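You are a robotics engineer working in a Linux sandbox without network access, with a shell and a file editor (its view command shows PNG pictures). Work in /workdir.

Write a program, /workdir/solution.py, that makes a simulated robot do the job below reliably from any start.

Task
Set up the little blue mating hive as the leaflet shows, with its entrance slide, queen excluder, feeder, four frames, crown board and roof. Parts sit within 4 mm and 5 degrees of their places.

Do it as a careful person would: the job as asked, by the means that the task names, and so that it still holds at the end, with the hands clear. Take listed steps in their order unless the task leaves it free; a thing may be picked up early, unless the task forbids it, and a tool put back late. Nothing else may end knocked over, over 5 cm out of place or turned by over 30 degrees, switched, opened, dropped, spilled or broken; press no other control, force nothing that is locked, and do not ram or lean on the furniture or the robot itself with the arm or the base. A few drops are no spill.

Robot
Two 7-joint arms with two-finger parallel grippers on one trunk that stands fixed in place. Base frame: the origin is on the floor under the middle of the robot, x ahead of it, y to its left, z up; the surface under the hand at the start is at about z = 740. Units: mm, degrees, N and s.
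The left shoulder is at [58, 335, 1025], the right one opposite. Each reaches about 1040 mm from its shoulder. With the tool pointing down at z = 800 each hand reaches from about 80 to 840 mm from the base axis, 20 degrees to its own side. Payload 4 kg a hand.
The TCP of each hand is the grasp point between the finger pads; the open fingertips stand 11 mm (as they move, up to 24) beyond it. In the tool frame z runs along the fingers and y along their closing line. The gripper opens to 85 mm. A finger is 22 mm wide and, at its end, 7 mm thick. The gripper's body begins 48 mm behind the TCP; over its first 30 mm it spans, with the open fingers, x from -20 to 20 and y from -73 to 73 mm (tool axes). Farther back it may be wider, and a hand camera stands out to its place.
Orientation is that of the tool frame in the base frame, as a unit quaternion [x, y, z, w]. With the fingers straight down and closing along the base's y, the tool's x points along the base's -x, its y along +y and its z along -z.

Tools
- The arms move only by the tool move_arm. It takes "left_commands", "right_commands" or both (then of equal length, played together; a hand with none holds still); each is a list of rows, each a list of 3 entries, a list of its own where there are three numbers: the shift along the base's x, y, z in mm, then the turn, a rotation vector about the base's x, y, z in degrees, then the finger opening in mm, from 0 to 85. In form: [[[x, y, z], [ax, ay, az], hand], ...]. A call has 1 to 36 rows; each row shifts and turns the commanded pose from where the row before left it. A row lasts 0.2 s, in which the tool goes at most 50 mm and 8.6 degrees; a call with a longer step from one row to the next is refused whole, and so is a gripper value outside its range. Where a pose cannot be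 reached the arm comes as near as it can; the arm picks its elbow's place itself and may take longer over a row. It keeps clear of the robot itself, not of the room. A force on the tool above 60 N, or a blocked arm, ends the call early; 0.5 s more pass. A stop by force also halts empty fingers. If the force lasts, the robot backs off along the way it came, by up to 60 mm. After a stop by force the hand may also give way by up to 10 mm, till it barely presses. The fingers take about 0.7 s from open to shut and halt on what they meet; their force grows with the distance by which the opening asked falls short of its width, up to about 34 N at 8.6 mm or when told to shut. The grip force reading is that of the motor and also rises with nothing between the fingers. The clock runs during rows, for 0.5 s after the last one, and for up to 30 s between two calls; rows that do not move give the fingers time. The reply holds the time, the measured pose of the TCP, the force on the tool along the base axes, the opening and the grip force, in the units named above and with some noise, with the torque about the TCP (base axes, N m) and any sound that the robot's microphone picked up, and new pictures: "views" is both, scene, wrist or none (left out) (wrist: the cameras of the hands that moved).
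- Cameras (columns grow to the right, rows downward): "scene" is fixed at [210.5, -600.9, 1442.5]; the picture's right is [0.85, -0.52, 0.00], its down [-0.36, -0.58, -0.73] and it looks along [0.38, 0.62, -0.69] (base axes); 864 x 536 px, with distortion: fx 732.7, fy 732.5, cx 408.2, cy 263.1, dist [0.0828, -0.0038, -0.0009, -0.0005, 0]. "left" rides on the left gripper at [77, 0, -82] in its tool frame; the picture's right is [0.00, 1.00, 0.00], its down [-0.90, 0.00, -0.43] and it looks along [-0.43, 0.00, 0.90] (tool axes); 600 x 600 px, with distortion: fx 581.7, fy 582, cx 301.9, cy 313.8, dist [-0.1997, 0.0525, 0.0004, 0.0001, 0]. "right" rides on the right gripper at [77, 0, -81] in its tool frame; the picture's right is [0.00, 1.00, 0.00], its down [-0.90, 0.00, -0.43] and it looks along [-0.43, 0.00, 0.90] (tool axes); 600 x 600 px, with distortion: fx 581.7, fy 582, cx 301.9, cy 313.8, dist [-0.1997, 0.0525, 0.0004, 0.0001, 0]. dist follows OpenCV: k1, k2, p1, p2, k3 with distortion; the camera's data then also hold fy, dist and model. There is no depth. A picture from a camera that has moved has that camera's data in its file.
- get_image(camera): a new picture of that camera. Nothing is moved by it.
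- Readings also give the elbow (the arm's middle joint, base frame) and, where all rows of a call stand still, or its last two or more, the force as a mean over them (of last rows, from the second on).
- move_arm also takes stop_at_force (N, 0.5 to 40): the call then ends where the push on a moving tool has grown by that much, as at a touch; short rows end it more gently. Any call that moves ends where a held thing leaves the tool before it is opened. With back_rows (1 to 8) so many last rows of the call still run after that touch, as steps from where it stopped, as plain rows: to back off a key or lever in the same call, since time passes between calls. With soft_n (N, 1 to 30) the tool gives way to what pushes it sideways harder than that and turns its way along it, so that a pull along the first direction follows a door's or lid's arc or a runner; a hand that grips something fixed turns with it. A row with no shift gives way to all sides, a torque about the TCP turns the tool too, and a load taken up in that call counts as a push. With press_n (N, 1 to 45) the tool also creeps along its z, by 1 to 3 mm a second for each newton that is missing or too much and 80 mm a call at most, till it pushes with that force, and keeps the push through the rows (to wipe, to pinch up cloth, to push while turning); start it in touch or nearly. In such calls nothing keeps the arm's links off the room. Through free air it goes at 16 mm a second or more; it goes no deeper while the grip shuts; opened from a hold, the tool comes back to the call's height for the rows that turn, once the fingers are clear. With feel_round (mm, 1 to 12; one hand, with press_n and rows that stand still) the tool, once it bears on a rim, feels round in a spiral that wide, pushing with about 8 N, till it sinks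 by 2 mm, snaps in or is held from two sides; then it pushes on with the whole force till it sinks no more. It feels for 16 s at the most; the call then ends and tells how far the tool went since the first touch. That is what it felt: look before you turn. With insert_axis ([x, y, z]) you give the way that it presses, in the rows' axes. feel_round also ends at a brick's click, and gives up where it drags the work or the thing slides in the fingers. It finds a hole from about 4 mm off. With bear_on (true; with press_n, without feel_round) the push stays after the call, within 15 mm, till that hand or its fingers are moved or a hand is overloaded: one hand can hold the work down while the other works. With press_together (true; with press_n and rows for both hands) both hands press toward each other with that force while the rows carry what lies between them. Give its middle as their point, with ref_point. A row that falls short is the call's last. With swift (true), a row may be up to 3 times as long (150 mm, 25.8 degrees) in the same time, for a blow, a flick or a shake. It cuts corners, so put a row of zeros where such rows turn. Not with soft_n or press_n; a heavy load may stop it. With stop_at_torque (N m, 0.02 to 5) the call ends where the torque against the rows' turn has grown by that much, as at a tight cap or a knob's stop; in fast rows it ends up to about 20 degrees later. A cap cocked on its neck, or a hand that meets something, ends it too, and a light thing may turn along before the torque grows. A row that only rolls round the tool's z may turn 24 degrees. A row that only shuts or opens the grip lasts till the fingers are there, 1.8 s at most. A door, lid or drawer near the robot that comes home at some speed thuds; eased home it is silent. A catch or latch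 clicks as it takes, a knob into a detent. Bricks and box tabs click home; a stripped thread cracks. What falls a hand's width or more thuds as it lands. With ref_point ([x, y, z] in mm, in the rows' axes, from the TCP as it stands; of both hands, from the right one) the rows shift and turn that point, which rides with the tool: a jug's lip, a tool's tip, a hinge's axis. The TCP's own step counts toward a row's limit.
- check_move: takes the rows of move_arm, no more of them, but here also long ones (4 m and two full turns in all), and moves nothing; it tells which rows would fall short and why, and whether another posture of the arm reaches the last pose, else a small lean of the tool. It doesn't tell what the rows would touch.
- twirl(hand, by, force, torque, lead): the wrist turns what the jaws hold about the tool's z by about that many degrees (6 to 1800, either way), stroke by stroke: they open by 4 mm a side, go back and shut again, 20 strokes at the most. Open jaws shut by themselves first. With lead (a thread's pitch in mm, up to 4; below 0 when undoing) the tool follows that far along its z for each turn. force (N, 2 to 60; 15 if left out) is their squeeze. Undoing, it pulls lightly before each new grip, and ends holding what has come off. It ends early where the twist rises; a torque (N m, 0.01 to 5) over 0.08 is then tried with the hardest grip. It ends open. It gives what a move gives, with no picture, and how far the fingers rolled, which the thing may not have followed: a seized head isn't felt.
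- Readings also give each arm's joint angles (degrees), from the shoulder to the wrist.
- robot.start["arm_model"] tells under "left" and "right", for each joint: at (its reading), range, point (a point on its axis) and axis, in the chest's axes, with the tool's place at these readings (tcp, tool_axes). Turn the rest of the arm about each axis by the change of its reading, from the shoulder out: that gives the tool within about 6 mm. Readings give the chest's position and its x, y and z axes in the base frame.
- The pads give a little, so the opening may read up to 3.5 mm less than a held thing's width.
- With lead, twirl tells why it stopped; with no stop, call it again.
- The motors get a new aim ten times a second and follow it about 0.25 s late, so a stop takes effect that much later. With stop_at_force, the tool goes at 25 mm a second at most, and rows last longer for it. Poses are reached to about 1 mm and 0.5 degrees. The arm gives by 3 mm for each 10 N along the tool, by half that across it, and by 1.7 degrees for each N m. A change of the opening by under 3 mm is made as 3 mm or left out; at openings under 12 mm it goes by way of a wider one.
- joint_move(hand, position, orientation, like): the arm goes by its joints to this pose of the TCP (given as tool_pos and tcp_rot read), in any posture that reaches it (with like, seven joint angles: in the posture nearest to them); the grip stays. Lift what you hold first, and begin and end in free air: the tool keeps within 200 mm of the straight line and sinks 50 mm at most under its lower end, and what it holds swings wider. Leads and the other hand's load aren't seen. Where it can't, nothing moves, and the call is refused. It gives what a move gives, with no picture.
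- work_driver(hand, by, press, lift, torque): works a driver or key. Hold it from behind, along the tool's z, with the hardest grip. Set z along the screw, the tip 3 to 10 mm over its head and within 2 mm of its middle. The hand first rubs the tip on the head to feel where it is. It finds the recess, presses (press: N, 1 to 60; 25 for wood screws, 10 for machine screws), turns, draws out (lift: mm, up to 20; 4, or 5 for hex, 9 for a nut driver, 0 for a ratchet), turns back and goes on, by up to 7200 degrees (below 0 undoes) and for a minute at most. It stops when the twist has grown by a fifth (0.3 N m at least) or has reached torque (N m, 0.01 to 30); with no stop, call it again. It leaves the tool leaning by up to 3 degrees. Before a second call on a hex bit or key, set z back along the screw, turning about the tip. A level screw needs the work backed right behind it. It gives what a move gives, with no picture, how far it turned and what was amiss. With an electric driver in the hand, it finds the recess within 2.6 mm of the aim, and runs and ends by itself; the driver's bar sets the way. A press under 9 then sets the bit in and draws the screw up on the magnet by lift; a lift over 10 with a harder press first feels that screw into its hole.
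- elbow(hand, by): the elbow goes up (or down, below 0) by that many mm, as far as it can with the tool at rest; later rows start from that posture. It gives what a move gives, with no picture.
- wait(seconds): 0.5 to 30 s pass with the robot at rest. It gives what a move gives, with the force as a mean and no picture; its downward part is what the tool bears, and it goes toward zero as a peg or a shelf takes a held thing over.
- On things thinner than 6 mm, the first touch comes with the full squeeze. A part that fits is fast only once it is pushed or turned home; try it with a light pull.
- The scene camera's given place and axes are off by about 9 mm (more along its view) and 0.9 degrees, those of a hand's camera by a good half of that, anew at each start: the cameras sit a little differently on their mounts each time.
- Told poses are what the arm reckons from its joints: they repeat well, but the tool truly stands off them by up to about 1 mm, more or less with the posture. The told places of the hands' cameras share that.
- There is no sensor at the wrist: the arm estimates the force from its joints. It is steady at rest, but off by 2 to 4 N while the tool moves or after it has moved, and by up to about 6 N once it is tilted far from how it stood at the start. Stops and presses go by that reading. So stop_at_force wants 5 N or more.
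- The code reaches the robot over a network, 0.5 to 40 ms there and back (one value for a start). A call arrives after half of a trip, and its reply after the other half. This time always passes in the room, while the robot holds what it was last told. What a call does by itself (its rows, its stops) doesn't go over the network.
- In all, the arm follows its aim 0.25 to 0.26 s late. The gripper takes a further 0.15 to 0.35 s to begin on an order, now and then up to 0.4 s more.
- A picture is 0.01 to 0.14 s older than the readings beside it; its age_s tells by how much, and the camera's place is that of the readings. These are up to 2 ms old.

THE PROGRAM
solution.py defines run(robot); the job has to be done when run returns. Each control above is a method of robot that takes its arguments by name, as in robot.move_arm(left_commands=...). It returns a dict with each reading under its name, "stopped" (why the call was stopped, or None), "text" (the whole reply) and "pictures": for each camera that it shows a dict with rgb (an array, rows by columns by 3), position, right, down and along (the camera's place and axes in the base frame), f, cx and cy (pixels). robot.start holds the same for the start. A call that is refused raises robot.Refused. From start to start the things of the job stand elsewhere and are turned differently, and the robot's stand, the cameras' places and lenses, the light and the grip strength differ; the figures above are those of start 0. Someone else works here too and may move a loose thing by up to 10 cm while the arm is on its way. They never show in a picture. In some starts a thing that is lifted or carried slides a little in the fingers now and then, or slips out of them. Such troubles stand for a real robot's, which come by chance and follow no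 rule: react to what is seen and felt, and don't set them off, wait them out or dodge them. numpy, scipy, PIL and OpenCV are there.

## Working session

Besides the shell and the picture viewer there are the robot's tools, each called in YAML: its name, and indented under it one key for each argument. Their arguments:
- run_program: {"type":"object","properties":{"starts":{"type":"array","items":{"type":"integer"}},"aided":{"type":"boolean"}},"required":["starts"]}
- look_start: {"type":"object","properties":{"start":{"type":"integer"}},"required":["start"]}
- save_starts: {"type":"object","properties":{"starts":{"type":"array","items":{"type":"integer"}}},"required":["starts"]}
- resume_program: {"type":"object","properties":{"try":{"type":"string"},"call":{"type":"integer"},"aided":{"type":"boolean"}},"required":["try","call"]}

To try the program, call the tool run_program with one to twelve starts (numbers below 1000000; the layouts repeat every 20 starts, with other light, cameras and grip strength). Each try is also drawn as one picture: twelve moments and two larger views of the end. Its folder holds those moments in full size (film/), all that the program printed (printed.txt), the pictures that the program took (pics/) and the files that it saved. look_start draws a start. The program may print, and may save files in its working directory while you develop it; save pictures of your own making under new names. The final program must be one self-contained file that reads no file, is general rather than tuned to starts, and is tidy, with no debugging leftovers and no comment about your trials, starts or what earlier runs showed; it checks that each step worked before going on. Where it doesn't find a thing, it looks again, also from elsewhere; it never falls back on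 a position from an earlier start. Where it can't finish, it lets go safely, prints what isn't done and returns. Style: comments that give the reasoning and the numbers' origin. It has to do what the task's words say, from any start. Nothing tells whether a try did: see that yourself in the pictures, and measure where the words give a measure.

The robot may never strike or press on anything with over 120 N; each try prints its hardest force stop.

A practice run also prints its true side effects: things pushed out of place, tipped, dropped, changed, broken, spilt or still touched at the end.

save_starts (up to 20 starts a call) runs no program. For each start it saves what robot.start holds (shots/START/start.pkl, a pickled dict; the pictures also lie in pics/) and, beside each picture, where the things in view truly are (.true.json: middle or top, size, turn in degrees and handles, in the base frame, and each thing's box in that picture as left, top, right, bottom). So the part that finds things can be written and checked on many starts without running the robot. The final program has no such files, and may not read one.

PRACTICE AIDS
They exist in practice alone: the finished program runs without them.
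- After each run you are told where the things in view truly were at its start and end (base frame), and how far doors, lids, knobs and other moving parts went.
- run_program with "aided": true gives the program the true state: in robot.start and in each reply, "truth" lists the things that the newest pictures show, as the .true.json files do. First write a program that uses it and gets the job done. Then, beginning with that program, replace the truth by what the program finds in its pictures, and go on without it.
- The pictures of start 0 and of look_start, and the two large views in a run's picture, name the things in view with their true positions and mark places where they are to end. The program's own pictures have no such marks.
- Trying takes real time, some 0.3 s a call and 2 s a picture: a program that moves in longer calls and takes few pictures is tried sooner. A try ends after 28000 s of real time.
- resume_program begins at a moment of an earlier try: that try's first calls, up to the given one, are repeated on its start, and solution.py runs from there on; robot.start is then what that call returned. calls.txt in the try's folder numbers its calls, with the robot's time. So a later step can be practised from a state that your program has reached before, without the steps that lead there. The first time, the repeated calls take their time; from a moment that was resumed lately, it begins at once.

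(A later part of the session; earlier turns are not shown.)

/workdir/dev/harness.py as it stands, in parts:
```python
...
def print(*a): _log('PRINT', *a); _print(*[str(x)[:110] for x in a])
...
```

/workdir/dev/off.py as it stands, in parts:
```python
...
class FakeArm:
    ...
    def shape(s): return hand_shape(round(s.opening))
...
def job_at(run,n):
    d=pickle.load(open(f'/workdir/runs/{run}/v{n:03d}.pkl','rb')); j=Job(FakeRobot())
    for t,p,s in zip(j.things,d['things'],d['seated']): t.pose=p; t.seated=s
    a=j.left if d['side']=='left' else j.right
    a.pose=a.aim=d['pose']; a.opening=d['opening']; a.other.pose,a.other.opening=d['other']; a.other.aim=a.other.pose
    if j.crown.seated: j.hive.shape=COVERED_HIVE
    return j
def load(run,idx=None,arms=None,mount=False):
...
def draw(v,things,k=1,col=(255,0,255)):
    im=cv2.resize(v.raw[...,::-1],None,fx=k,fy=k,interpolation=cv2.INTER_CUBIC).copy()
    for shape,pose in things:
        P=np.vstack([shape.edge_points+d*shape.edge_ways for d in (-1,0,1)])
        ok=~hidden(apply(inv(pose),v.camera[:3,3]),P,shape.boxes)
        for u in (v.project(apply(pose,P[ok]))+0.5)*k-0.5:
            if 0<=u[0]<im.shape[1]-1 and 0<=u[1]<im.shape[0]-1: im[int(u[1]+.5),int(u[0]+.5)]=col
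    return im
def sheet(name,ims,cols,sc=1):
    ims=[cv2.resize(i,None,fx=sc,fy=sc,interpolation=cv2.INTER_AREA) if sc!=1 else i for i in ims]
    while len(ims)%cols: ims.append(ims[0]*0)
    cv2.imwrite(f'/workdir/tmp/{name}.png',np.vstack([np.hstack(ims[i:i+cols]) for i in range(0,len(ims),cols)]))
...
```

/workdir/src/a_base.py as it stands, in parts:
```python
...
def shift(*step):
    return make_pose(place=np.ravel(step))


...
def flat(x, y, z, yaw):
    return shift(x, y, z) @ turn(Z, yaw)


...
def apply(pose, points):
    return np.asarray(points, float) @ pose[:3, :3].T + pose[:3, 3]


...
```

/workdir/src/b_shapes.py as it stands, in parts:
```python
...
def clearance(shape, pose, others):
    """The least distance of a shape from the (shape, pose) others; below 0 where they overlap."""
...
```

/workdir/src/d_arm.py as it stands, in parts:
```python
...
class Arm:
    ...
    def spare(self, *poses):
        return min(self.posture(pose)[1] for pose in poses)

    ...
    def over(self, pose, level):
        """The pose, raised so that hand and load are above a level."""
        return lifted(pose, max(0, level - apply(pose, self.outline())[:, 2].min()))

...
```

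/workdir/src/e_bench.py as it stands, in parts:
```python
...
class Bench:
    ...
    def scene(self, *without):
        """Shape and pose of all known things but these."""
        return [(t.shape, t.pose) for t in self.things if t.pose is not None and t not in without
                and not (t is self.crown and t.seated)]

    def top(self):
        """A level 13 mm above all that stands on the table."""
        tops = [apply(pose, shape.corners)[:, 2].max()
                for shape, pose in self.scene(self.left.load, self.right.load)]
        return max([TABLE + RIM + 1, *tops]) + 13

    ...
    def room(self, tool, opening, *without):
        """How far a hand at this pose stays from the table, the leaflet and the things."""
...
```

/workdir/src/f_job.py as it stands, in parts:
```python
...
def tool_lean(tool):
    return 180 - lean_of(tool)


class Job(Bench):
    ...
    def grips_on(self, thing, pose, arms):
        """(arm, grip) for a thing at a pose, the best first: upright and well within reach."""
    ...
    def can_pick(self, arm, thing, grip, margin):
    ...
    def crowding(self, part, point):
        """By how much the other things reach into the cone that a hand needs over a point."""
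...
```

```bash
cd /workdir; sed -n 8,40p runs/016_start1/log.txt | cut -c1-150; echo; awk '/choose_grip/{f=1} f' runs/016_start5/log.txt | grep -v "meeting None" | cut -c1-170 | head -22; echo;  awk '/STOP/{f=1} f' runs/016_start2/log.txt | grep -v "meeting None\| no .*spot" | cut -c1-170 | head -30; cd dev; python3 - <<'E'
from off import *
ims=[]
for run,n in (('016_start1',10),('016_start1',12),('016_start1',13),('016_start5',20),('016_start5',22),('016_start2',34)):
    v=load(run,idx=[n],mount=True)[0][n]; j=job_at(run,n)
    ims.append(draw(v,[(t.shape,t.pose) for t in (j.slide,) if t.pose is not None]))
sheet('a',ims,3)
E
```

```text
[25 78s]     OK  frame (619.7 -173.3 747.0 y-88.3 l0.1) 0.94/0.98 moved [ 0.3 -0.  -1. ] [ 0.   0.1 -0. ] v10 survey
[25 78s]     OK  frame (621.3 -223.7 746.8 y-88.3 l0.1) 0.95/0.98 moved [ 0.7  0.1 -1.2] [ 0.1 -0.1 -0. ] v10 survey
[25 78s]     OK  queen excluder (622.8 -283.6 747.4 y-88.3 l1.3) 0.97/0.50 moved [ 0.7 -0.3 -0.6] [ 0.1  1.3 -0. ] v10 survey
[25 78s]     OK  feeder (489.9 -97.6 747.7 y29.0 l0.0) 0.93/0.70  v10 spot
[25 78s] find entrance slide
[49 141s]     no  entrance slide (790.2 64.7 753.7 y-177.7 l76.4) 0.62/0.05  v22 spot
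[49 141s]     no  entrance slide (790.2 64.7 753.7 y-177.7 l76.4) 0.62/0.05  v22 spot
[49 141s]     no  entrance slide (764.3 67.9 774.3 y-54.1 l104.8) 0.66/0.02  v22 spot
[49 141s]     no  entrance slide (761.5 114.1 823.2 y-87.7 l148.4) 0.65/0.02  v22 spot
[49 141s]     no  entrance slide (762.3 153.5 809.4 y-99.3 l150.7) 0.65/0.02  v22 spot
[49 141s]     no  entrance slide (776.3 165.7 749.9 y111.2 l64.4) 0.63/0.01  v22 spot
[49 141s] PRINT DEV dev stop in find

[70 196s] choose_grip None 22.1cpu
[73 227s]     OK  entrance slide (446.2 -301.3 749.5 y-46.3 l70.1) 0.94/0.88 moved [0.1 1.2 0.7] [ 0.1 -0.1  0.2] v24 last_look
[81 235s] shut_on entrance slide opening 39.7 F[ 0.   0.6 -0.4] 0.0cpu
[85 241s] STOP right stopped in row 5 (right hand): the force on the tool changed by as much as was asked; the commanded pose now lies on the row's line, as far along as 
[85 241s] let_go entrance slide over seat -2.8 F [-0.5  0.3 -0.9]
[88 244s] find entrance slide
[95 269s] swing_to right True 0.0cpu
[97 270s]     OK  entrance slide (445.8 -300.7 747.7 y-46.3 l70.4) 0.97/0.79 moved [-0.2 -1.2 -1.2] [ 0.3  0.6 -0.9] v27 find
[103 285s]     OK  entrance slide (446.0 -301.3 747.7 y-46.4 l69.5) 0.94/0.90 moved [ 0.6 -0.   0.2] [-0.9 -0.2  0.3] v30 confirm
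[103 285s] choose_grip None 20.9cpu
[106 311s]     OK  entrance slide (445.4 -301.1 748.9 y-46.3 l70.0) 0.93/0.94 moved [-0.6  1.   0.7] [ 0.5 -0.1  0.4] v31 last_look
[114 319s] shut_on entrance slide opening 39.7 F[ 0.   0.3 -0.4] 0.0cpu
[118 325s] STOP right stopped in row 5 (right hand): the force on the tool changed by as much as was asked; the commanded pose now lies on the row's line, as far along as
[118 325s] let_go entrance slide over seat -2.9 F [-1.   0.5  2.2]
[121 328s] find entrance slide
[127 344s]     OK  entrance slide (446.4 -300.7 748.5 y-46.4 l70.1) 0.96/0.85 moved [ 0.7 -0.4 -0.4] [-0.2  0.  -0.3] v34 find
[133 358s]     OK  entrance slide (446.1 -300.8 748.1 y-46.5 l69.4) 0.93/0.79 moved [-0.1 -0.5  0.1] [-0.7 -0.1 -0.1] v37 confirm
[133 358s] choose_grip None 22.0cpu
[135 386s] swing_to right True 0.0cpu
[138 389s]     OK  entrance slide (445.7 -300.4 749.1 y-46.5 l70.0) 0.92/0.94 moved [-0.6  0.9  0.4] [ 0.6 -0.2  0.4] v38 last_look
[146 396s] shut_on entrance slide opening 39.7 F[ 0.6  0.8 -0.9] 0.0cpu
[150 402s] STOP right stopped in row 5 (right hand): the force on the tool changed by as much as was asked; the commanded pose now lies on the row's line, as far along as

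[93 236s] STOP left stopped in row 1 (left hand): the held thing left the tool; the commanded pose is now the measured one [ 0.4 -2.   0.1] ['line_up', 'settle', '_move']
[93 236s] TEXT heard: thud
[93 236s] PRINT Trying again: the left arm was stopped: stopped in row 1 (left hand): the held thing left the tool; the commanded pose is now the measured one
[93 236s] find entrance slide
[95 242s] swing_to left True 0.0cpu
[102 258s]     no  entrance slide (416.3 5.4 871.4 y-90.0 l12.0) 0.38/0.01 moved [12.2 16.2  5.6] [  6.  -10.4   0.4] v27 find
[102 258s]     OK  entrance slide (376.4 -27.5 741.4 y-152.0 l70.1) 0.97/0.65 moved [  44.8  -23.3 -124.6] [ 62.8 -37.7 -53.9] v27 spot
[108 280s]     OK  entrance slide (376.2 -27.3 741.2 y-152.2 l69.9) 0.86/0.89 moved [ 0.  -0.3  0.2] [-0.2 -0.1 -0. ] v30 confirm
[108 280s] check_seat entrance slide SEATED=False [] 10.2cpu
[108 280s] choose_grip None 18.8cpu
[112 316s]     OK  entrance slide (375.6 -27.9 741.5 y-152.7 l70.0) 0.93/0.93 moved [ 0.8  0.4 -0.1] [ 0.  -0.5 -0.1] v31 last_look
[120 324s] shut_on entrance slide opening 39.6 F[0.6 1.3 2.4] 0.0cpu
[124 330s] let_go entrance slide over seat -8.8 F [-0.9  3.   5.4]
[127 333s] find entrance slide
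[134 352s]     OK  entrance slide (376.3 -26.4 741.0 y-152.1 l69.4) 0.97/0.82 moved [-0.6 -2.1 -0.8] [-1.3  0.5 -0.1] v34 find
[136 356s] swing_to left True 0.0cpu
[142 368s]     OK  entrance slide (376.6 -26.7 741.4 y-152.3 l69.9) 0.88/0.81 moved [-0.1  0.4 -0.2] [ 0.5 -0.2  0.1] v37 confirm
[142 368s] choose_grip None 19.9cpu
[146 405s]     OK  entrance slide (376.1 -27.6 741.2 y-152.8 l70.1) 0.92/0.93 moved [ 0.9  0.  -0.6] [ 0.2 -0.6  0.3] v38 last_look
[154 414s] shut_on entrance slide opening 40.1 F[ 1.8  0.  -0.2] 0.0cpu
[158 420s] let_go entrance slide over seat -10.5 F [0.1 1.  2.3]
[161 424s] find entrance slide
[168 442s]     OK  entrance slide (375.8 -25.9 741.3 y-152.8 l69.5) 0.97/0.76 moved [-0.1 -0.4  0.8] [-0.4  0.  -0.3] v41 find
[174 457s]     OK  entrance slide (376.1 -26.0 741.2 y-153.0 l69.9) 0.86/0.85 moved [-0.2  0.  -0.3] [ 0.4 -0.1 -0.1] v44 confirm
[174 457s] choose_grip None 18.8cpu
[178 492s]     OK  entrance slide (375.4 -26.7 741.4 y-153.5 l70.1) 0.92/0.93 moved [ 1.   0.3 -0.2] [ 0.2 -0.6  0.2] v45 last_look
[186 501s] shut_on entrance slide opening 39.6 F[0.2 0.9 2.1] 0.0cpu
[190 507s] let_go entrance slide over seat -10.2 F [0.5 0.5 1.6]
[193 510s] find entrance slide
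[200 529s]     OK  entrance slide (376.1 -25.1 741.8 y-153.1 l69.8) 0.97/0.76 moved [-1.   0.1 -0.1] [-0.5  0.9 -0. ] v48 find
```

View /workdir/tmp/a.png

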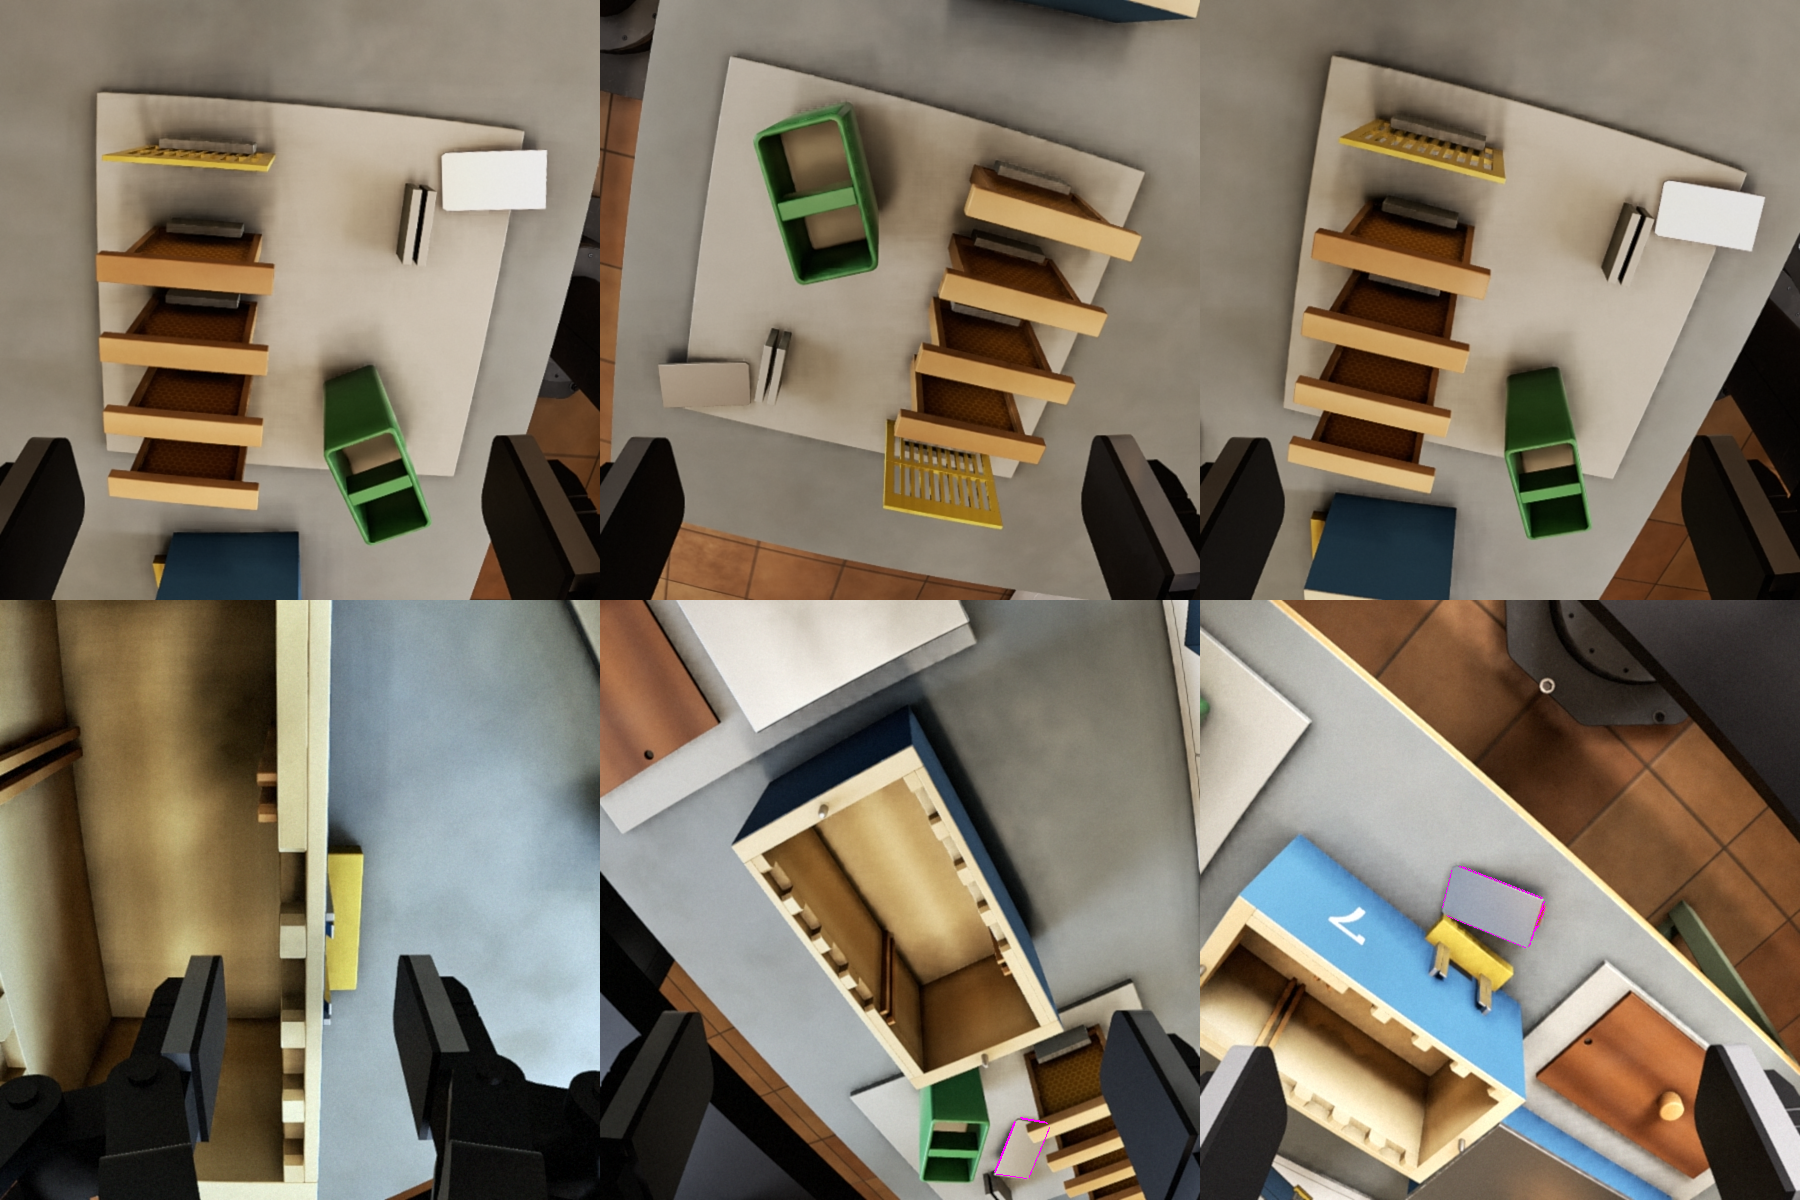

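```bash
cd /workdir/dev; cat > t24.py <<'E'
from off import *
for run,n in (('016_start5',24),('016_start2',31)):
    j=job_at(run,n); part=j.slide
    for arm,grip in j.grips_on(part,part.pose,j.arms):
        if j.can_pick(arm,part,grip,1.5): break
    print(arm.side,grip.tool[:3,3],grip.tool[:3,2],tool_lean(part.pose@grip.tool))
    centre = apply(part.pose, part.shape.middle); low = apply(part.pose, part.shape.corners)[:, 2].min()
    for x,y in ((0,-75),(-50,-75),(50,-25)):
      for yaw in (-60,0,60):
        place = apply(j.fittings_board.pose, (x, y, 8 + 12 + centre[2] - low))
        pose=flat(*place, yaw) @ shift(-centre) @ part.pose; tool=pose@grip.tool
        print(x,y,yaw,round(j.crowding(part,place)),round(arm.spare(tool, arm.over(tool, j.top()))),round(j.room(tool,grip.opening,part),1),round(clearance(part.shape, pose, j.scene(part)),1))
E
python3 t24.py; grep -n "set_aside" ../runs/016_start5/moves.txt | head -4 | cut -c1-150;  grep -n "set_aside\|'take'" ../runs/016_start2/moves.txt | head -8 | cut -c1-150
```

```text
right [ 0.   6.6 66.4] [ 0.  -0.9 -0.3] 0.29786165037552337
0 -75 -60 11 5 19.2 12.0
0 -75 0 11 7 -2.3 12.0
0 -75 60 11 9 9.4 8.2
-50 -75 -60 35 6 -6.1 12.0
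-50 -75 0 35 7 21.3 2.1
-50 -75 60 35 10 19.9 2.7
50 -25 -60 63 5 -0.4 5.3
50 -25 0 63 13 -5.3 10.5
50 -25 60 63 16 -6.3 12.0
right [ 0.   6.1 67.5] [ 0.  -0.9 -0.5] 9.940141663503226
0 -75 -60 49 26 -11.1 2.8
0 -75 0 49 9 -10.7 2.9
0 -75 60 49 -7 -7.6 12.0
-50 -75 -60 74 28 -13.3 -19.7
-50 -75 0 74 13 -10.7 -20.7
-50 -75 60 74 -5 -9.4 -18.3
50 -25 -60 62 30 -8.6 5.9
50 -25 0 62 12 -4.9 12.0
50 -25 60 62 -1 7.3 5.9
79:72 t181.4 right [ 413.8 -331.1  817.2] J[6, 46, 37, 104, -43, 75, -92] dJ37 F[0.3 1.6 1.2] open 2.4 jaw 0 ['fetch', 'take', '_move']  
133:121 t324.9 right [347.2  27.  801.4] J[50, 42, -11, 97, 21, 49, 44] dJ11 F[ 1.6 -0.3 -0.1] open 40.1 jaw 0 ['loosen', 'take', '_move']  
172:155 t415.7 right [347.7  27.9 800.8] J[49, 42, -12, 97, 22, 49, 44] dJ12 F[ 2.3  1.4 -1.4] open 40.1 jaw 0 ['loosen', 'take', '_move']  
216:187 t502.2 right [348.3  29.4 801.6] J[50, 42, -12, 96, 22, 50, 42] dJ12 F[ 2.4 -0.1  1.1] open 39.6 jaw 0 ['loosen', 'take', '_move']  
259:221 t591.6 right [348.6  29.  800.2] J[50, 42, -11, 97, 21, 48, 42] dJ11 F[1.8 1.2 0.4] open 39.6 jaw 0 ['loosen', 'take', '_move']  
299:253 t678.6 right [348.6  29.6 803.2] J[50, 42, -12, 96, 21, 50, 43] dJ12 F[ 0.6 -0.6 -0.2] open 40.1 jaw 0 ['loosen', 'take', '_move']  
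346:287 t768.5 right [349.2  30.  799.9] J[55, 47, -12, 90, 28, 60, 33] dJ12 F[1.1 0.4 0.5] open 40.1 jaw 0 ['loosen', 'take', '_move']  
385:319 t854.5 right [349.3  31.2 799.8] J[54, 47, -13, 90, 28, 61, 33] dJ13 F[ 0.7  1.  -0.5] open 40.1 jaw 0 ['loosen', 'take', '_move']  
```

```bash
cd /workdir; ls; wc -l src/*.py dev/harness.py; cat src/a_base.py src/b_shapes.py
```

```text
__pycache__
dev
pics
runs
shots
solution.py
src
start0
tmp
  125 src/a_base.py
  253 src/b_shapes.py
  353 src/c_view.py
  186 src/d_arm.py
  254 src/e_bench.py
  517 src/f_job.py
   90 dev/harness.py
 1778 total
"""Set up the blue mating hive: slide, excluder, feeder, four frames, crown board, roof.

Units are mm, degrees and N. A pose is a 4 x 4 matrix, in the base frame unless said otherwise.
"""
import collections
import functools
import itertools

import cv2
import numpy as np
from numpy.linalg import inv, norm
from scipy.spatial import ConvexHull
from scipy.spatial.transform import Rotation

TABLE = 740.0           # height of the table top, from the robot's data sheet
BOARD = TABLE + 8.0     # the two boards that carry the parts are 8 mm thick
X, Y, Z = np.eye(3)


class Trouble(Exception):
    """A step did not work; the caller may look again and retry."""


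# ---------------------------------------------------------------- geometry

def unit(v):
    return np.asarray(v, float) / norm(v)


def make_pose(rotation=np.eye(3), place=(0, 0, 0)):
    pose = np.eye(4)
    pose[:3, :3], pose[:3, 3] = rotation, place
    return pose


def shift(*step):
    return make_pose(place=np.ravel(step))


def turn(axis, angle):
    return make_pose(Rotation.from_rotvec(unit(axis) * angle, degrees=True).as_matrix())


def flat(x, y, z, yaw):
    return shift(x, y, z) @ turn(Z, yaw)


def nudge(six):
    """The pose change given by a shift and a rotation vector."""
    return make_pose(cv2.Rodrigues(np.radians(np.asarray(six[3:], float)))[0], six[:3])


def lifted(pose, height):
    return shift(0, 0, height) @ pose


def backed(tool, distance):
    """The tool drawn back along its fingers."""
    return tool @ shift(0, 0, -distance)


def rotation_vector(pose):
    return Rotation.from_matrix(pose[:3, :3]).as_rotvec(degrees=True)


def apply(pose, points):
    return np.asarray(points, float) @ pose[:3, :3].T + pose[:3, 3]


def gap(a, b):
    """Distance and angle between two poses."""
    return norm(a[:3, 3] - b[:3, 3]), norm(rotation_vector(inv(a) @ b))


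def between(a, b, part):
    """The pose that lies this part of the way from a to b."""
    step = nudge(np.r_[0, 0, 0, part * rotation_vector(inv(a) @ b)])
    return make_pose((a @ step)[:3, :3], a[:3, 3] + part * (b[:3, 3] - a[:3, 3]))


def yaw_of(pose):
    return np.degrees(np.arctan2(pose[1, 0], pose[0, 0]))


def lean_of(pose):
    return np.degrees(np.arccos(np.clip(pose[2, 2], -1, 1)))


def wrap(angle):
    return (angle + 180) % 360 - 180


def tool_pose(place, along, camera_side):
    """The tool at a place, with its fingers pointing along and its camera toward camera_side."""
    z = unit(along)
    y = unit(np.cross(z, camera_side))
    return make_pose(np.column_stack([np.cross(y, z), y, z]), place)


def all_round(count):
    """So many directions, spread evenly over the sphere."""
    z = np.linspace(-1, 1, 2 * count + 1)[1::2]
    angle = np.pi * (3 - 5 ** 0.5) * np.arange(count)
    return np.c_[np.sqrt(1 - z * z) * np.cos(angle), np.sqrt(1 - z * z) * np.sin(angle), z]


def box_distance(points, boxes):
    """Signed distance of each point from the nearest box; boxes is (n, 3 axes, low and high)."""
    x, y, z = (np.maximum(boxes[:, i, :1] - points[:, i], points[:, i] - boxes[:, i, 1:]) for i in range(3))
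    outside = np.sqrt(np.maximum(x, 0) ** 2 + np.maximum(y, 0) ** 2 + np.maximum(z, 0) ** 2)
    return (outside + np.minimum(np.maximum(np.maximum(x, y), z), 0)).min(0)


def hidden(eye, points, boxes, skin=0.4):
    """Which points are hidden from the eye. The boxes shrink by skin, so their own edges show."""
    ray = np.moveaxis(points - eye, -1, 0)
    ray = np.ascontiguousarray(1 / np.where(np.abs(ray) < 1e-6, 1e-6, ray))
    blocked = np.zeros(ray.shape[1:], bool)
    for box in boxes:
        enter, leave = 0, 1
        for (low, high), start, slope in zip(box, np.moveaxis(eye, -1, 0), ray):
            a, b = (low + skin - start) * slope, (high - skin - start) * slope
            enter, leave = np.maximum(enter, np.minimum(a, b)), np.minimum(leave, np.maximum(a, b))
        blocked |= enter < leave
    return blocked


# ---------------------------------------------------------------- the things

def wire(boxes, spacing):
    """Points along the twelve edges of each box."""
    points = []
    for box, axis in itertools.product(boxes, range(3)):
        spans = list(box)
        spans[axis] = np.linspace(*box[axis], 2 + int(np.ptp(box[axis]) / spacing))
        points += itertools.product(*spans)
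    return np.unique(points, axis=0)


class Shape:
    """A rigid thing: boxes (x0, x1, y0, y1, z0, z1, colour) and the edges that show well.

    The origin is under the middle of the thing as it stands in the hive. A search for it starts
    from the mark, a point that shows within halo pixels of the given paint from most sides.
    All sizes were measured by fitting these models to calibrated pictures.
    """

    def __init__(self, name, boxes, edges, mark, paint, halo=3, spacing=8.0):
        self.name, self.mark, self.paint, self.halo = name, np.array(mark, float), paint, halo
        self.boxes = np.array([box[:6] for box in boxes], float).reshape(-1, 3, 2)
        self.corners, self.wire = wire(self.boxes, np.inf), wire(self.boxes, spacing / 2)
        self.middle = (self.corners.min(0) + self.corners.max(0)) / 2
        points, ways = [], []
        for a, b in np.array(edges, float):
            count = max(2, int(norm(b - a) / 3))
            points += list(np.linspace(a, b, count + 2)[1:-1])
            ways += [unit(b - a)] * count
        self.edge_points, self.edge_ways = np.array(points), np.array(ways)
        skin, colours = [], []
        for box, (*_, colour) in zip(self.boxes, boxes):
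            cells = [np.linspace(lo, hi, 2 * int(np.ceil((hi - lo) / spacing)) + 1)[1::2]
                     for lo, hi in box]
            for axis, side in itertools.product(range(3), range(2)):
                face = list(itertools.product(*cells[:axis], [box[axis, side]], *cells[axis + 1:]))
                outside = np.array(face) + np.eye(3)[axis] * (side - 0.5)
                face = np.array(face)[box_distance(outside, self.boxes) > 0]
                skin += list(face)
                colours += [colour] * len(face)
        self.skin, self.colours = np.array(skin), np.array(colours)

    def resting(self, down, level):
        """A pose on a level surface in which this direction of the shape points down."""
        pose = inv(tool_pose((0, 0, 0), -np.asarray(down), (1, 0.01, 0.02)))
        return shift(0, 0, level - apply(pose, self.corners)[:, 2].min()) @ pose

    def stable_sides(self):
        """The outward directions of the sides on which the shape can lie."""
        hull, centre, sides = ConvexHull(self.corners), self.skin.mean(0), []
        for *down, depth in hull.equations:
            foot = centre - (np.dot(down, centre) + depth) * np.array(down)
            if (hull.equations @ np.r_[foot, 1]).max() < 1e-3 and all(
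                    np.dot(down, other) < 0.99 for other in sides):
                sides.append(np.array(down))
        return sides


def ring(a, b, z, corner=0.0):
    """The sides of the level rectangle +-a by +-b, without its rounded corners."""
    return ([((corner - a, s * b, z), (a - corner, s * b, z)) for s in (-1, 1)]
            + [((s * a, corner - b, z), (s * a, b - corner, z)) for s in (-1, 1)])


def posts(a, b, low, high):
    return [((s * a, t * b, low), (s * a, t * b, high)) for s in (-1, 1) for t in (-1, 1)]


def chain(*points):
    return list(zip(points, points[1:]))


def circle(x, radius, z, sides):
    angles = np.linspace(0, 2 * np.pi, sides + 1)
    return chain(*[(x + radius * np.cos(a), radius * np.sin(a), z) for a in angles])


def moved(edges, step):
    return list(np.array(edges, float) + step)


# Hive: x runs toward the feeder's end. The entrance, with its landing board and the two rails
# for the slide, is in the wall at -y.
RIM = 112.0
HIVE_OUTSIDE = [
    (-108, 108, -56, -55, 0, RIM - 1, 'blue'), (-108, 108, 55, 56, 0, RIM - 1, 'blue'),
    (-108, -107, -56, 56, 0, RIM - 1, 'blue'), (107, 108, -56, 56, 0, RIM - 1, 'blue'),
    (-80, -10, -78, -56, 0, 12, 'yellow'),
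    (-70.9, -60, -62.3, -56, 12, 52.7, ''), (-30.3, -19.4, -62.3, -56, 12, 52.7, '')]
HIVE_OUTLINE = (ring(108, 56, RIM) + posts(108, 56, 10, RIM)
                + chain((-80, -56, 12), (-80, -78, 12), (-10, -78, 12), (-10, -56, 12))
                + [((x, -62.3, 18), (x, -62.3, 50)) for x in (-70.9, -60, -30.3, -19.4)]
                + [((x, -62.3, 52.7), (x + 6, -62.3, 52.7)) for x in (-66, -30.3)])
HIVE = Shape('hive', HIVE_OUTSIDE + [
    (-108, 108, -55.9, -44, 0, RIM, 'wood'), (-108, 108, 44, 55.9, 0, RIM, 'wood'),
    (-107.9, -96, -55, 55, 0, RIM, 'wood'), (96, 107.9, -55, 55, 0, RIM, 'wood'),
    (-96, 96, -44, 44, 0, 12, 'wood')],
    HIVE_OUTLINE + [((x, -44, RIM), (x, 44, RIM)) for x in (-96, 96)]
    + [((48, y, RIM), (96, y, RIM)) for y in (-44, 44)]
    + [((x, y, 20), (x, y, 105)) for x in (34.3, 46.3) for y in (-39, 39)],
    (0, 0, 60), 'wood', spacing=16)

CROWN_EDGES = (ring(108, 56, 6) + circle(0, 11, 22, 12)
               + circle(-101, 3.8, 6, 6) + circle(101, 3.8, 6, 6))
CROWN = Shape('crown board', [(-108, 108, -56, 56, 0, 6, 'wood'), (-10, 10, -10, 10, 6, 23, 'wood')],
              CROWN_EDGES + ring(108, 56, 0), (0, 0, 6), 'wood', spacing=16)
COVERED_HIVE = Shape('hive', HIVE_OUTSIDE + [
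    (-107, 107, -55, 55, 0, RIM, ''), (-108, 108, -56, 56, RIM, RIM + 6, 'wood'),
    (-10, 10, -10, 10, RIM + 6, RIM + 23, 'wood')],
    HIVE_OUTLINE + moved(CROWN_EDGES, (0, 0, RIM)), (0, 0, RIM + 6), 'wood', spacing=16)

# Slide: a thin plate with clipped lower corners; the red tab points to -y.
SLIDE = Shape('entrance slide', [
    (-20, 20, -1.1, 1.1, 0, 70, 'grey'), (-7.8, 7.8, -20.7, -1.1, 55.4, 69.3, 'red')],
    [edge for y in (-1.1, 1.1) for edge in
     chain((-20, y, 3), (-20, y, 70), (20, y, 70), (20, y, 3)) + [((-17, y, 0), (17, y, 0))]]
    + moved(ring(7.8, 9.8, 55.4, 2) + ring(7.8, 9.8, 69.3, 2), (0, -10.9, 0))
    + [((x, -20.7, 57), (x, -20.7, 68)) for x in (-7.8, 7.8)],
    (0, -11, 62.5), 'red', halo=25, spacing=6)

EXCLUDER = Shape('queen excluder', [(-1.5, 1.5, -43, 43, 0, 97, 'yellow')],
                 ring(1.5, 43, 97) + ring(1.5, 43, 0) + posts(1.5, 43, 0, 97),
                 (0, 0, 93), 'yellow', halo=7)

# Feeder: a slightly tapered tub with a 10 mm bar across its mouth.
FEEDER = Shape('feeder', [
    (-22.8, -21, -38, 38, 50, 96, 'green'), (21, 22.8, -38, 38, 50, 96, 'green'),
    (-19, 19, -42, -40, 50, 96, 'green'), (-19, 19, 40, 42, 50, 96, 'green'),
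    (-21, 21, -5, 5, 66, 95.5, 'green'), (-20.8, 20.8, -40.1, 40.1, 0, 50, 'green')],
    ring(23.1, 42.3, 96, 5) + ring(20.7, 39.7, 96, 5) + ring(20.8, 40.1, 1, 5)
    + [((-19, y, 95.5), (19, y, 95.5)) for y in (-5, 5)], (0, 0, 93), 'green', halo=7)

FRAME = Shape('frame', [
    (-8, 8, -50, 50, 80, 89, 'wood'), (-6, 6, -38, -31, 0, 80, 'wood'),
    (-6, 6, 31, 38, 0, 80, 'wood'), (-6, 6, -31, 31, 0, 6, 'wood'),
    (-1, 1, -31, 31, 6, 80, 'wood')],
    ring(8, 50, 89, 1) + ring(8, 50, 80, 1) + posts(6, 38, 2, 78) + ring(6, 38, 0, 1),
    (0, 0, 85), 'wood')

ROOF = Shape('roof', [
    (-121.5, 121.5, -69.5, 69.5, 43, 46, 'grey'), (-118, 118, -66, 66, 0, 43, 'blue'),
    (-40, 40, -10, 10, 46, 66, 'wood')],
    ring(121.3, 69.4, 46.2) + ring(118, 66, 0) + posts(118, 66, 1, 42) + ring(39.5, 9.7, 66, 2),
    (0, 0, 60), 'wood', spacing=16)

# The boards lie with their x along the row of frames. The fittings board carries the slide's
# stand and the racks of the four frames and the excluder.
RACKS = [shift(x, 65, 8) for x in (-105, -55, -5, 45, 105)]
PARTS_BOARD = Shape('parts board', [(-140, 140, -145, 145, 0, 8, 'any')],
                    ring(140, 145, 8), (0, 0, 8), 'any', spacing=40)
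FITTINGS_BOARD = Shape('fittings board', [
    (-140, 140, -145, 145, 0, 8, 'any'), (45, 95, -83, -67, 8, 36, '')]
    + [(rack[0, 3] - 12, rack[0, 3] + 12, 38, 92, 8, 28, '') for rack in RACKS],
    ring(140, 145, 8) + moved(ring(24.7, 7.8, 36), (70, -75, 0)), (0, 0, 8), 'any', spacing=20)


# ---------------------------------------------------------------- the hand and its grips

def fingertip(opening):
    """How far the fingertips stand beyond the TCP; they swing forward as they shut."""
    return float(np.interp(opening, (0, 15, 30, 45, 60, 72, 85),
                           (23.5, 23.8, 23.2, 21.5, 18.7, 15.5, 11)))


class Hand:
    """The hand's shape in its tool frame: body, camera and wrist, pads and finger links."""

    def __init__(self, opening):
        half, tip = opening / 2, fingertip(opening)
        body = np.reshape([(-20, 20, -45, 45, -80, -48), (-40, 40, -45, 45, -150, -80),
                           (40, 100, -25, 25, -125, -68), (-48, 100, -48, 48, -230, -150),
                           (-48, 48, -48, 48, -350, -230)], (-1, 3, 2))
        # The outer link runs from behind the pad to a knuckle that stands out even when shut.
        knuckle = np.interp(opening, (0, 85), (-58, -80))
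        link = np.linspace((half + 31, tip - 45), (63 + opening / 8, knuckle), 4)
        pieces = [(11, half, half + 7, tip - 38, tip), (11, half + 7, half + 12.5, tip - 36, tip - 7),
                  (14, half + 1, half + 18, tip - 48, tip - 35), (20, half * 0.6, half + 12, -80, tip - 43),
                  (14, half, link[-1, 0], knuckle - 16, knuckle)]
        pieces += [(14, half, max(a[0], b[0]), b[1], a[1]) for a, b in zip(link, link[1:])]
        self.fingers = np.array([((-x, x), sorted((side * near, side * far)), (low, high))
                                 for side in (-1, 1) for x, near, far, low, high in pieces])
        self.boxes = np.r_[body, self.fingers]
        self.corners = wire(self.boxes, np.inf)
        self.wire = np.r_[wire(body, 25), wire(self.fingers, 6)]


hand_shape = functools.lru_cache()(Hand)


def clearance(shape, pose, others):
    """The least distance of a shape from the (shape, pose) others; below 0 where they overlap."""
    least = np.inf
    for other, other_pose in others:
        for a, b, a_in_b in ((shape, other, inv(other_pose) @ pose),
                             (other, shape, inv(pose) @ other_pose)):
            points = apply(a_in_b, a.wire)
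            near = ((points > b.corners.min(0) - 50) & (points < b.corners.max(0) + 50)).all(1)
            if near.any():
                least = min(least, box_distance(points[near], b.boxes).min())
    return least


# The tool's pose in the thing's frame, the width that it pinches, the opening with which it
# comes near, and a cost that ranks the grips.
Grip = collections.namedtuple('Grip', 'tool width opening cost')


def pinches(spot, closing, toward, width, opening, depths, swing, cost=0.0):
    """Grips whose fingertips go one of the depths past a spot.

    The fingers point toward it, or up to swing degrees off that about their closing line; the
    camera may be on either side. Straight and deep is best.
    """
    grips = []
    for angle, depth, side in itertools.product(range(-swing, swing + 1, 10), depths, (-1, 1)):
        along = turn(closing, angle)[:3, :3] @ unit(toward)
        tool = tool_pose(spot + along * (depth - fingertip(width)), along, side * np.cross(closing, along))
        grips.append(Grip(tool, width, opening, cost + abs(angle) / 2 + 2 * (max(depths) - depth)))
    return grips


def joined(lists):
    return list(itertools.chain(*lists))


# First the grip that each part is made for, then grips for a part that lies in some other way.
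GRIPS = {
    HIVE: joined(pinches((0, y, RIM), Y, -Z, 12, 40, (30,), 20) for y in (-50, 50)),
    SLIDE: pinches((0, -16, 60), X, (0, 0.57, -0.82), 16, 32, (7, 12), 20)
    + pinches((0, -11, 62), X, (0, 0.97, -0.26), 16, 32, (0, 3, 6), 20, 15)
    + joined(pinches((0, 0, z), X, -Y, 40, 50, (3, 6, 9, 12, 15), 60, abs(z - 32) / 2)
             for z in (14, 22, 32, 44, 54, 64))
    + joined(pinches((0, 0, z), (1, skew, 0), (skew, -1, 0), 40, 48, (7, 10), 40, 15 + z / 4)
             for z in (36, 46, 58) for skew in (-0.17, 0.17))
    + joined(pinches((20 * s, 0, z), Y, -s * X, 2.2, 20, (13, 20), 40, abs(z - 24) / 2)
             for s in (-1, 1) for z in (12, 24, 36)),
    EXCLUDER: pinches((0, 0, 97), X, -Z, 3, 26, (12, 30), 30)
    + joined(pinches(EXCLUDER.middle - reach * way, X, way, 3, 20, (10, 18), 40, 30)
             for way, reach in ((Y, 43), (-Y, 43), (Z, 48.5))),
    FEEDER: pinches((0, 0, 95.5), Y, -Z, 10, 32, (12, 19, 26), 50)
    + joined(pinches(FEEDER.middle - reach * way, X, way, 44, 66, (28,), 20, 30)
             for way, reach in ((Y, 42), (-Y, 42), (Z, 48))),
    FRAME: pinches((0, 0, 89), X, -Z, 16, 38, (6.5, 12), 30) + pinches((0, 0, 89), X, -Z, 16, 23, (5.5,), 0, 20)
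    + joined(pinches((0, 0, z), Y, way, 76, 85, (2, 5), 30, 30) for way in (X, -X) for z in (20, 42))
    + joined(pinches(FRAME.middle - reach * way, X, way, 12, 32, (12,), 30, 30)
             for way, reach in ((Y, 38), (-Y, 38), (Z, 44.5))),
    CROWN: pinches((0, 0, 23), X, -Z, 22, 50, (11, 15), 20)
    + pinches((0, 0, 23), Y, -Z, 22, 50, (11, 15), 20, 15)
    + joined(pinches((0, 56 * s, 3), Z, -s * Y, 6, 26, (20,), 30, 30) for s in (-1, 1)),
    ROOF: pinches((0, 0, 66), Y, -Z, 20, 50, (13, 18), 20)}
```

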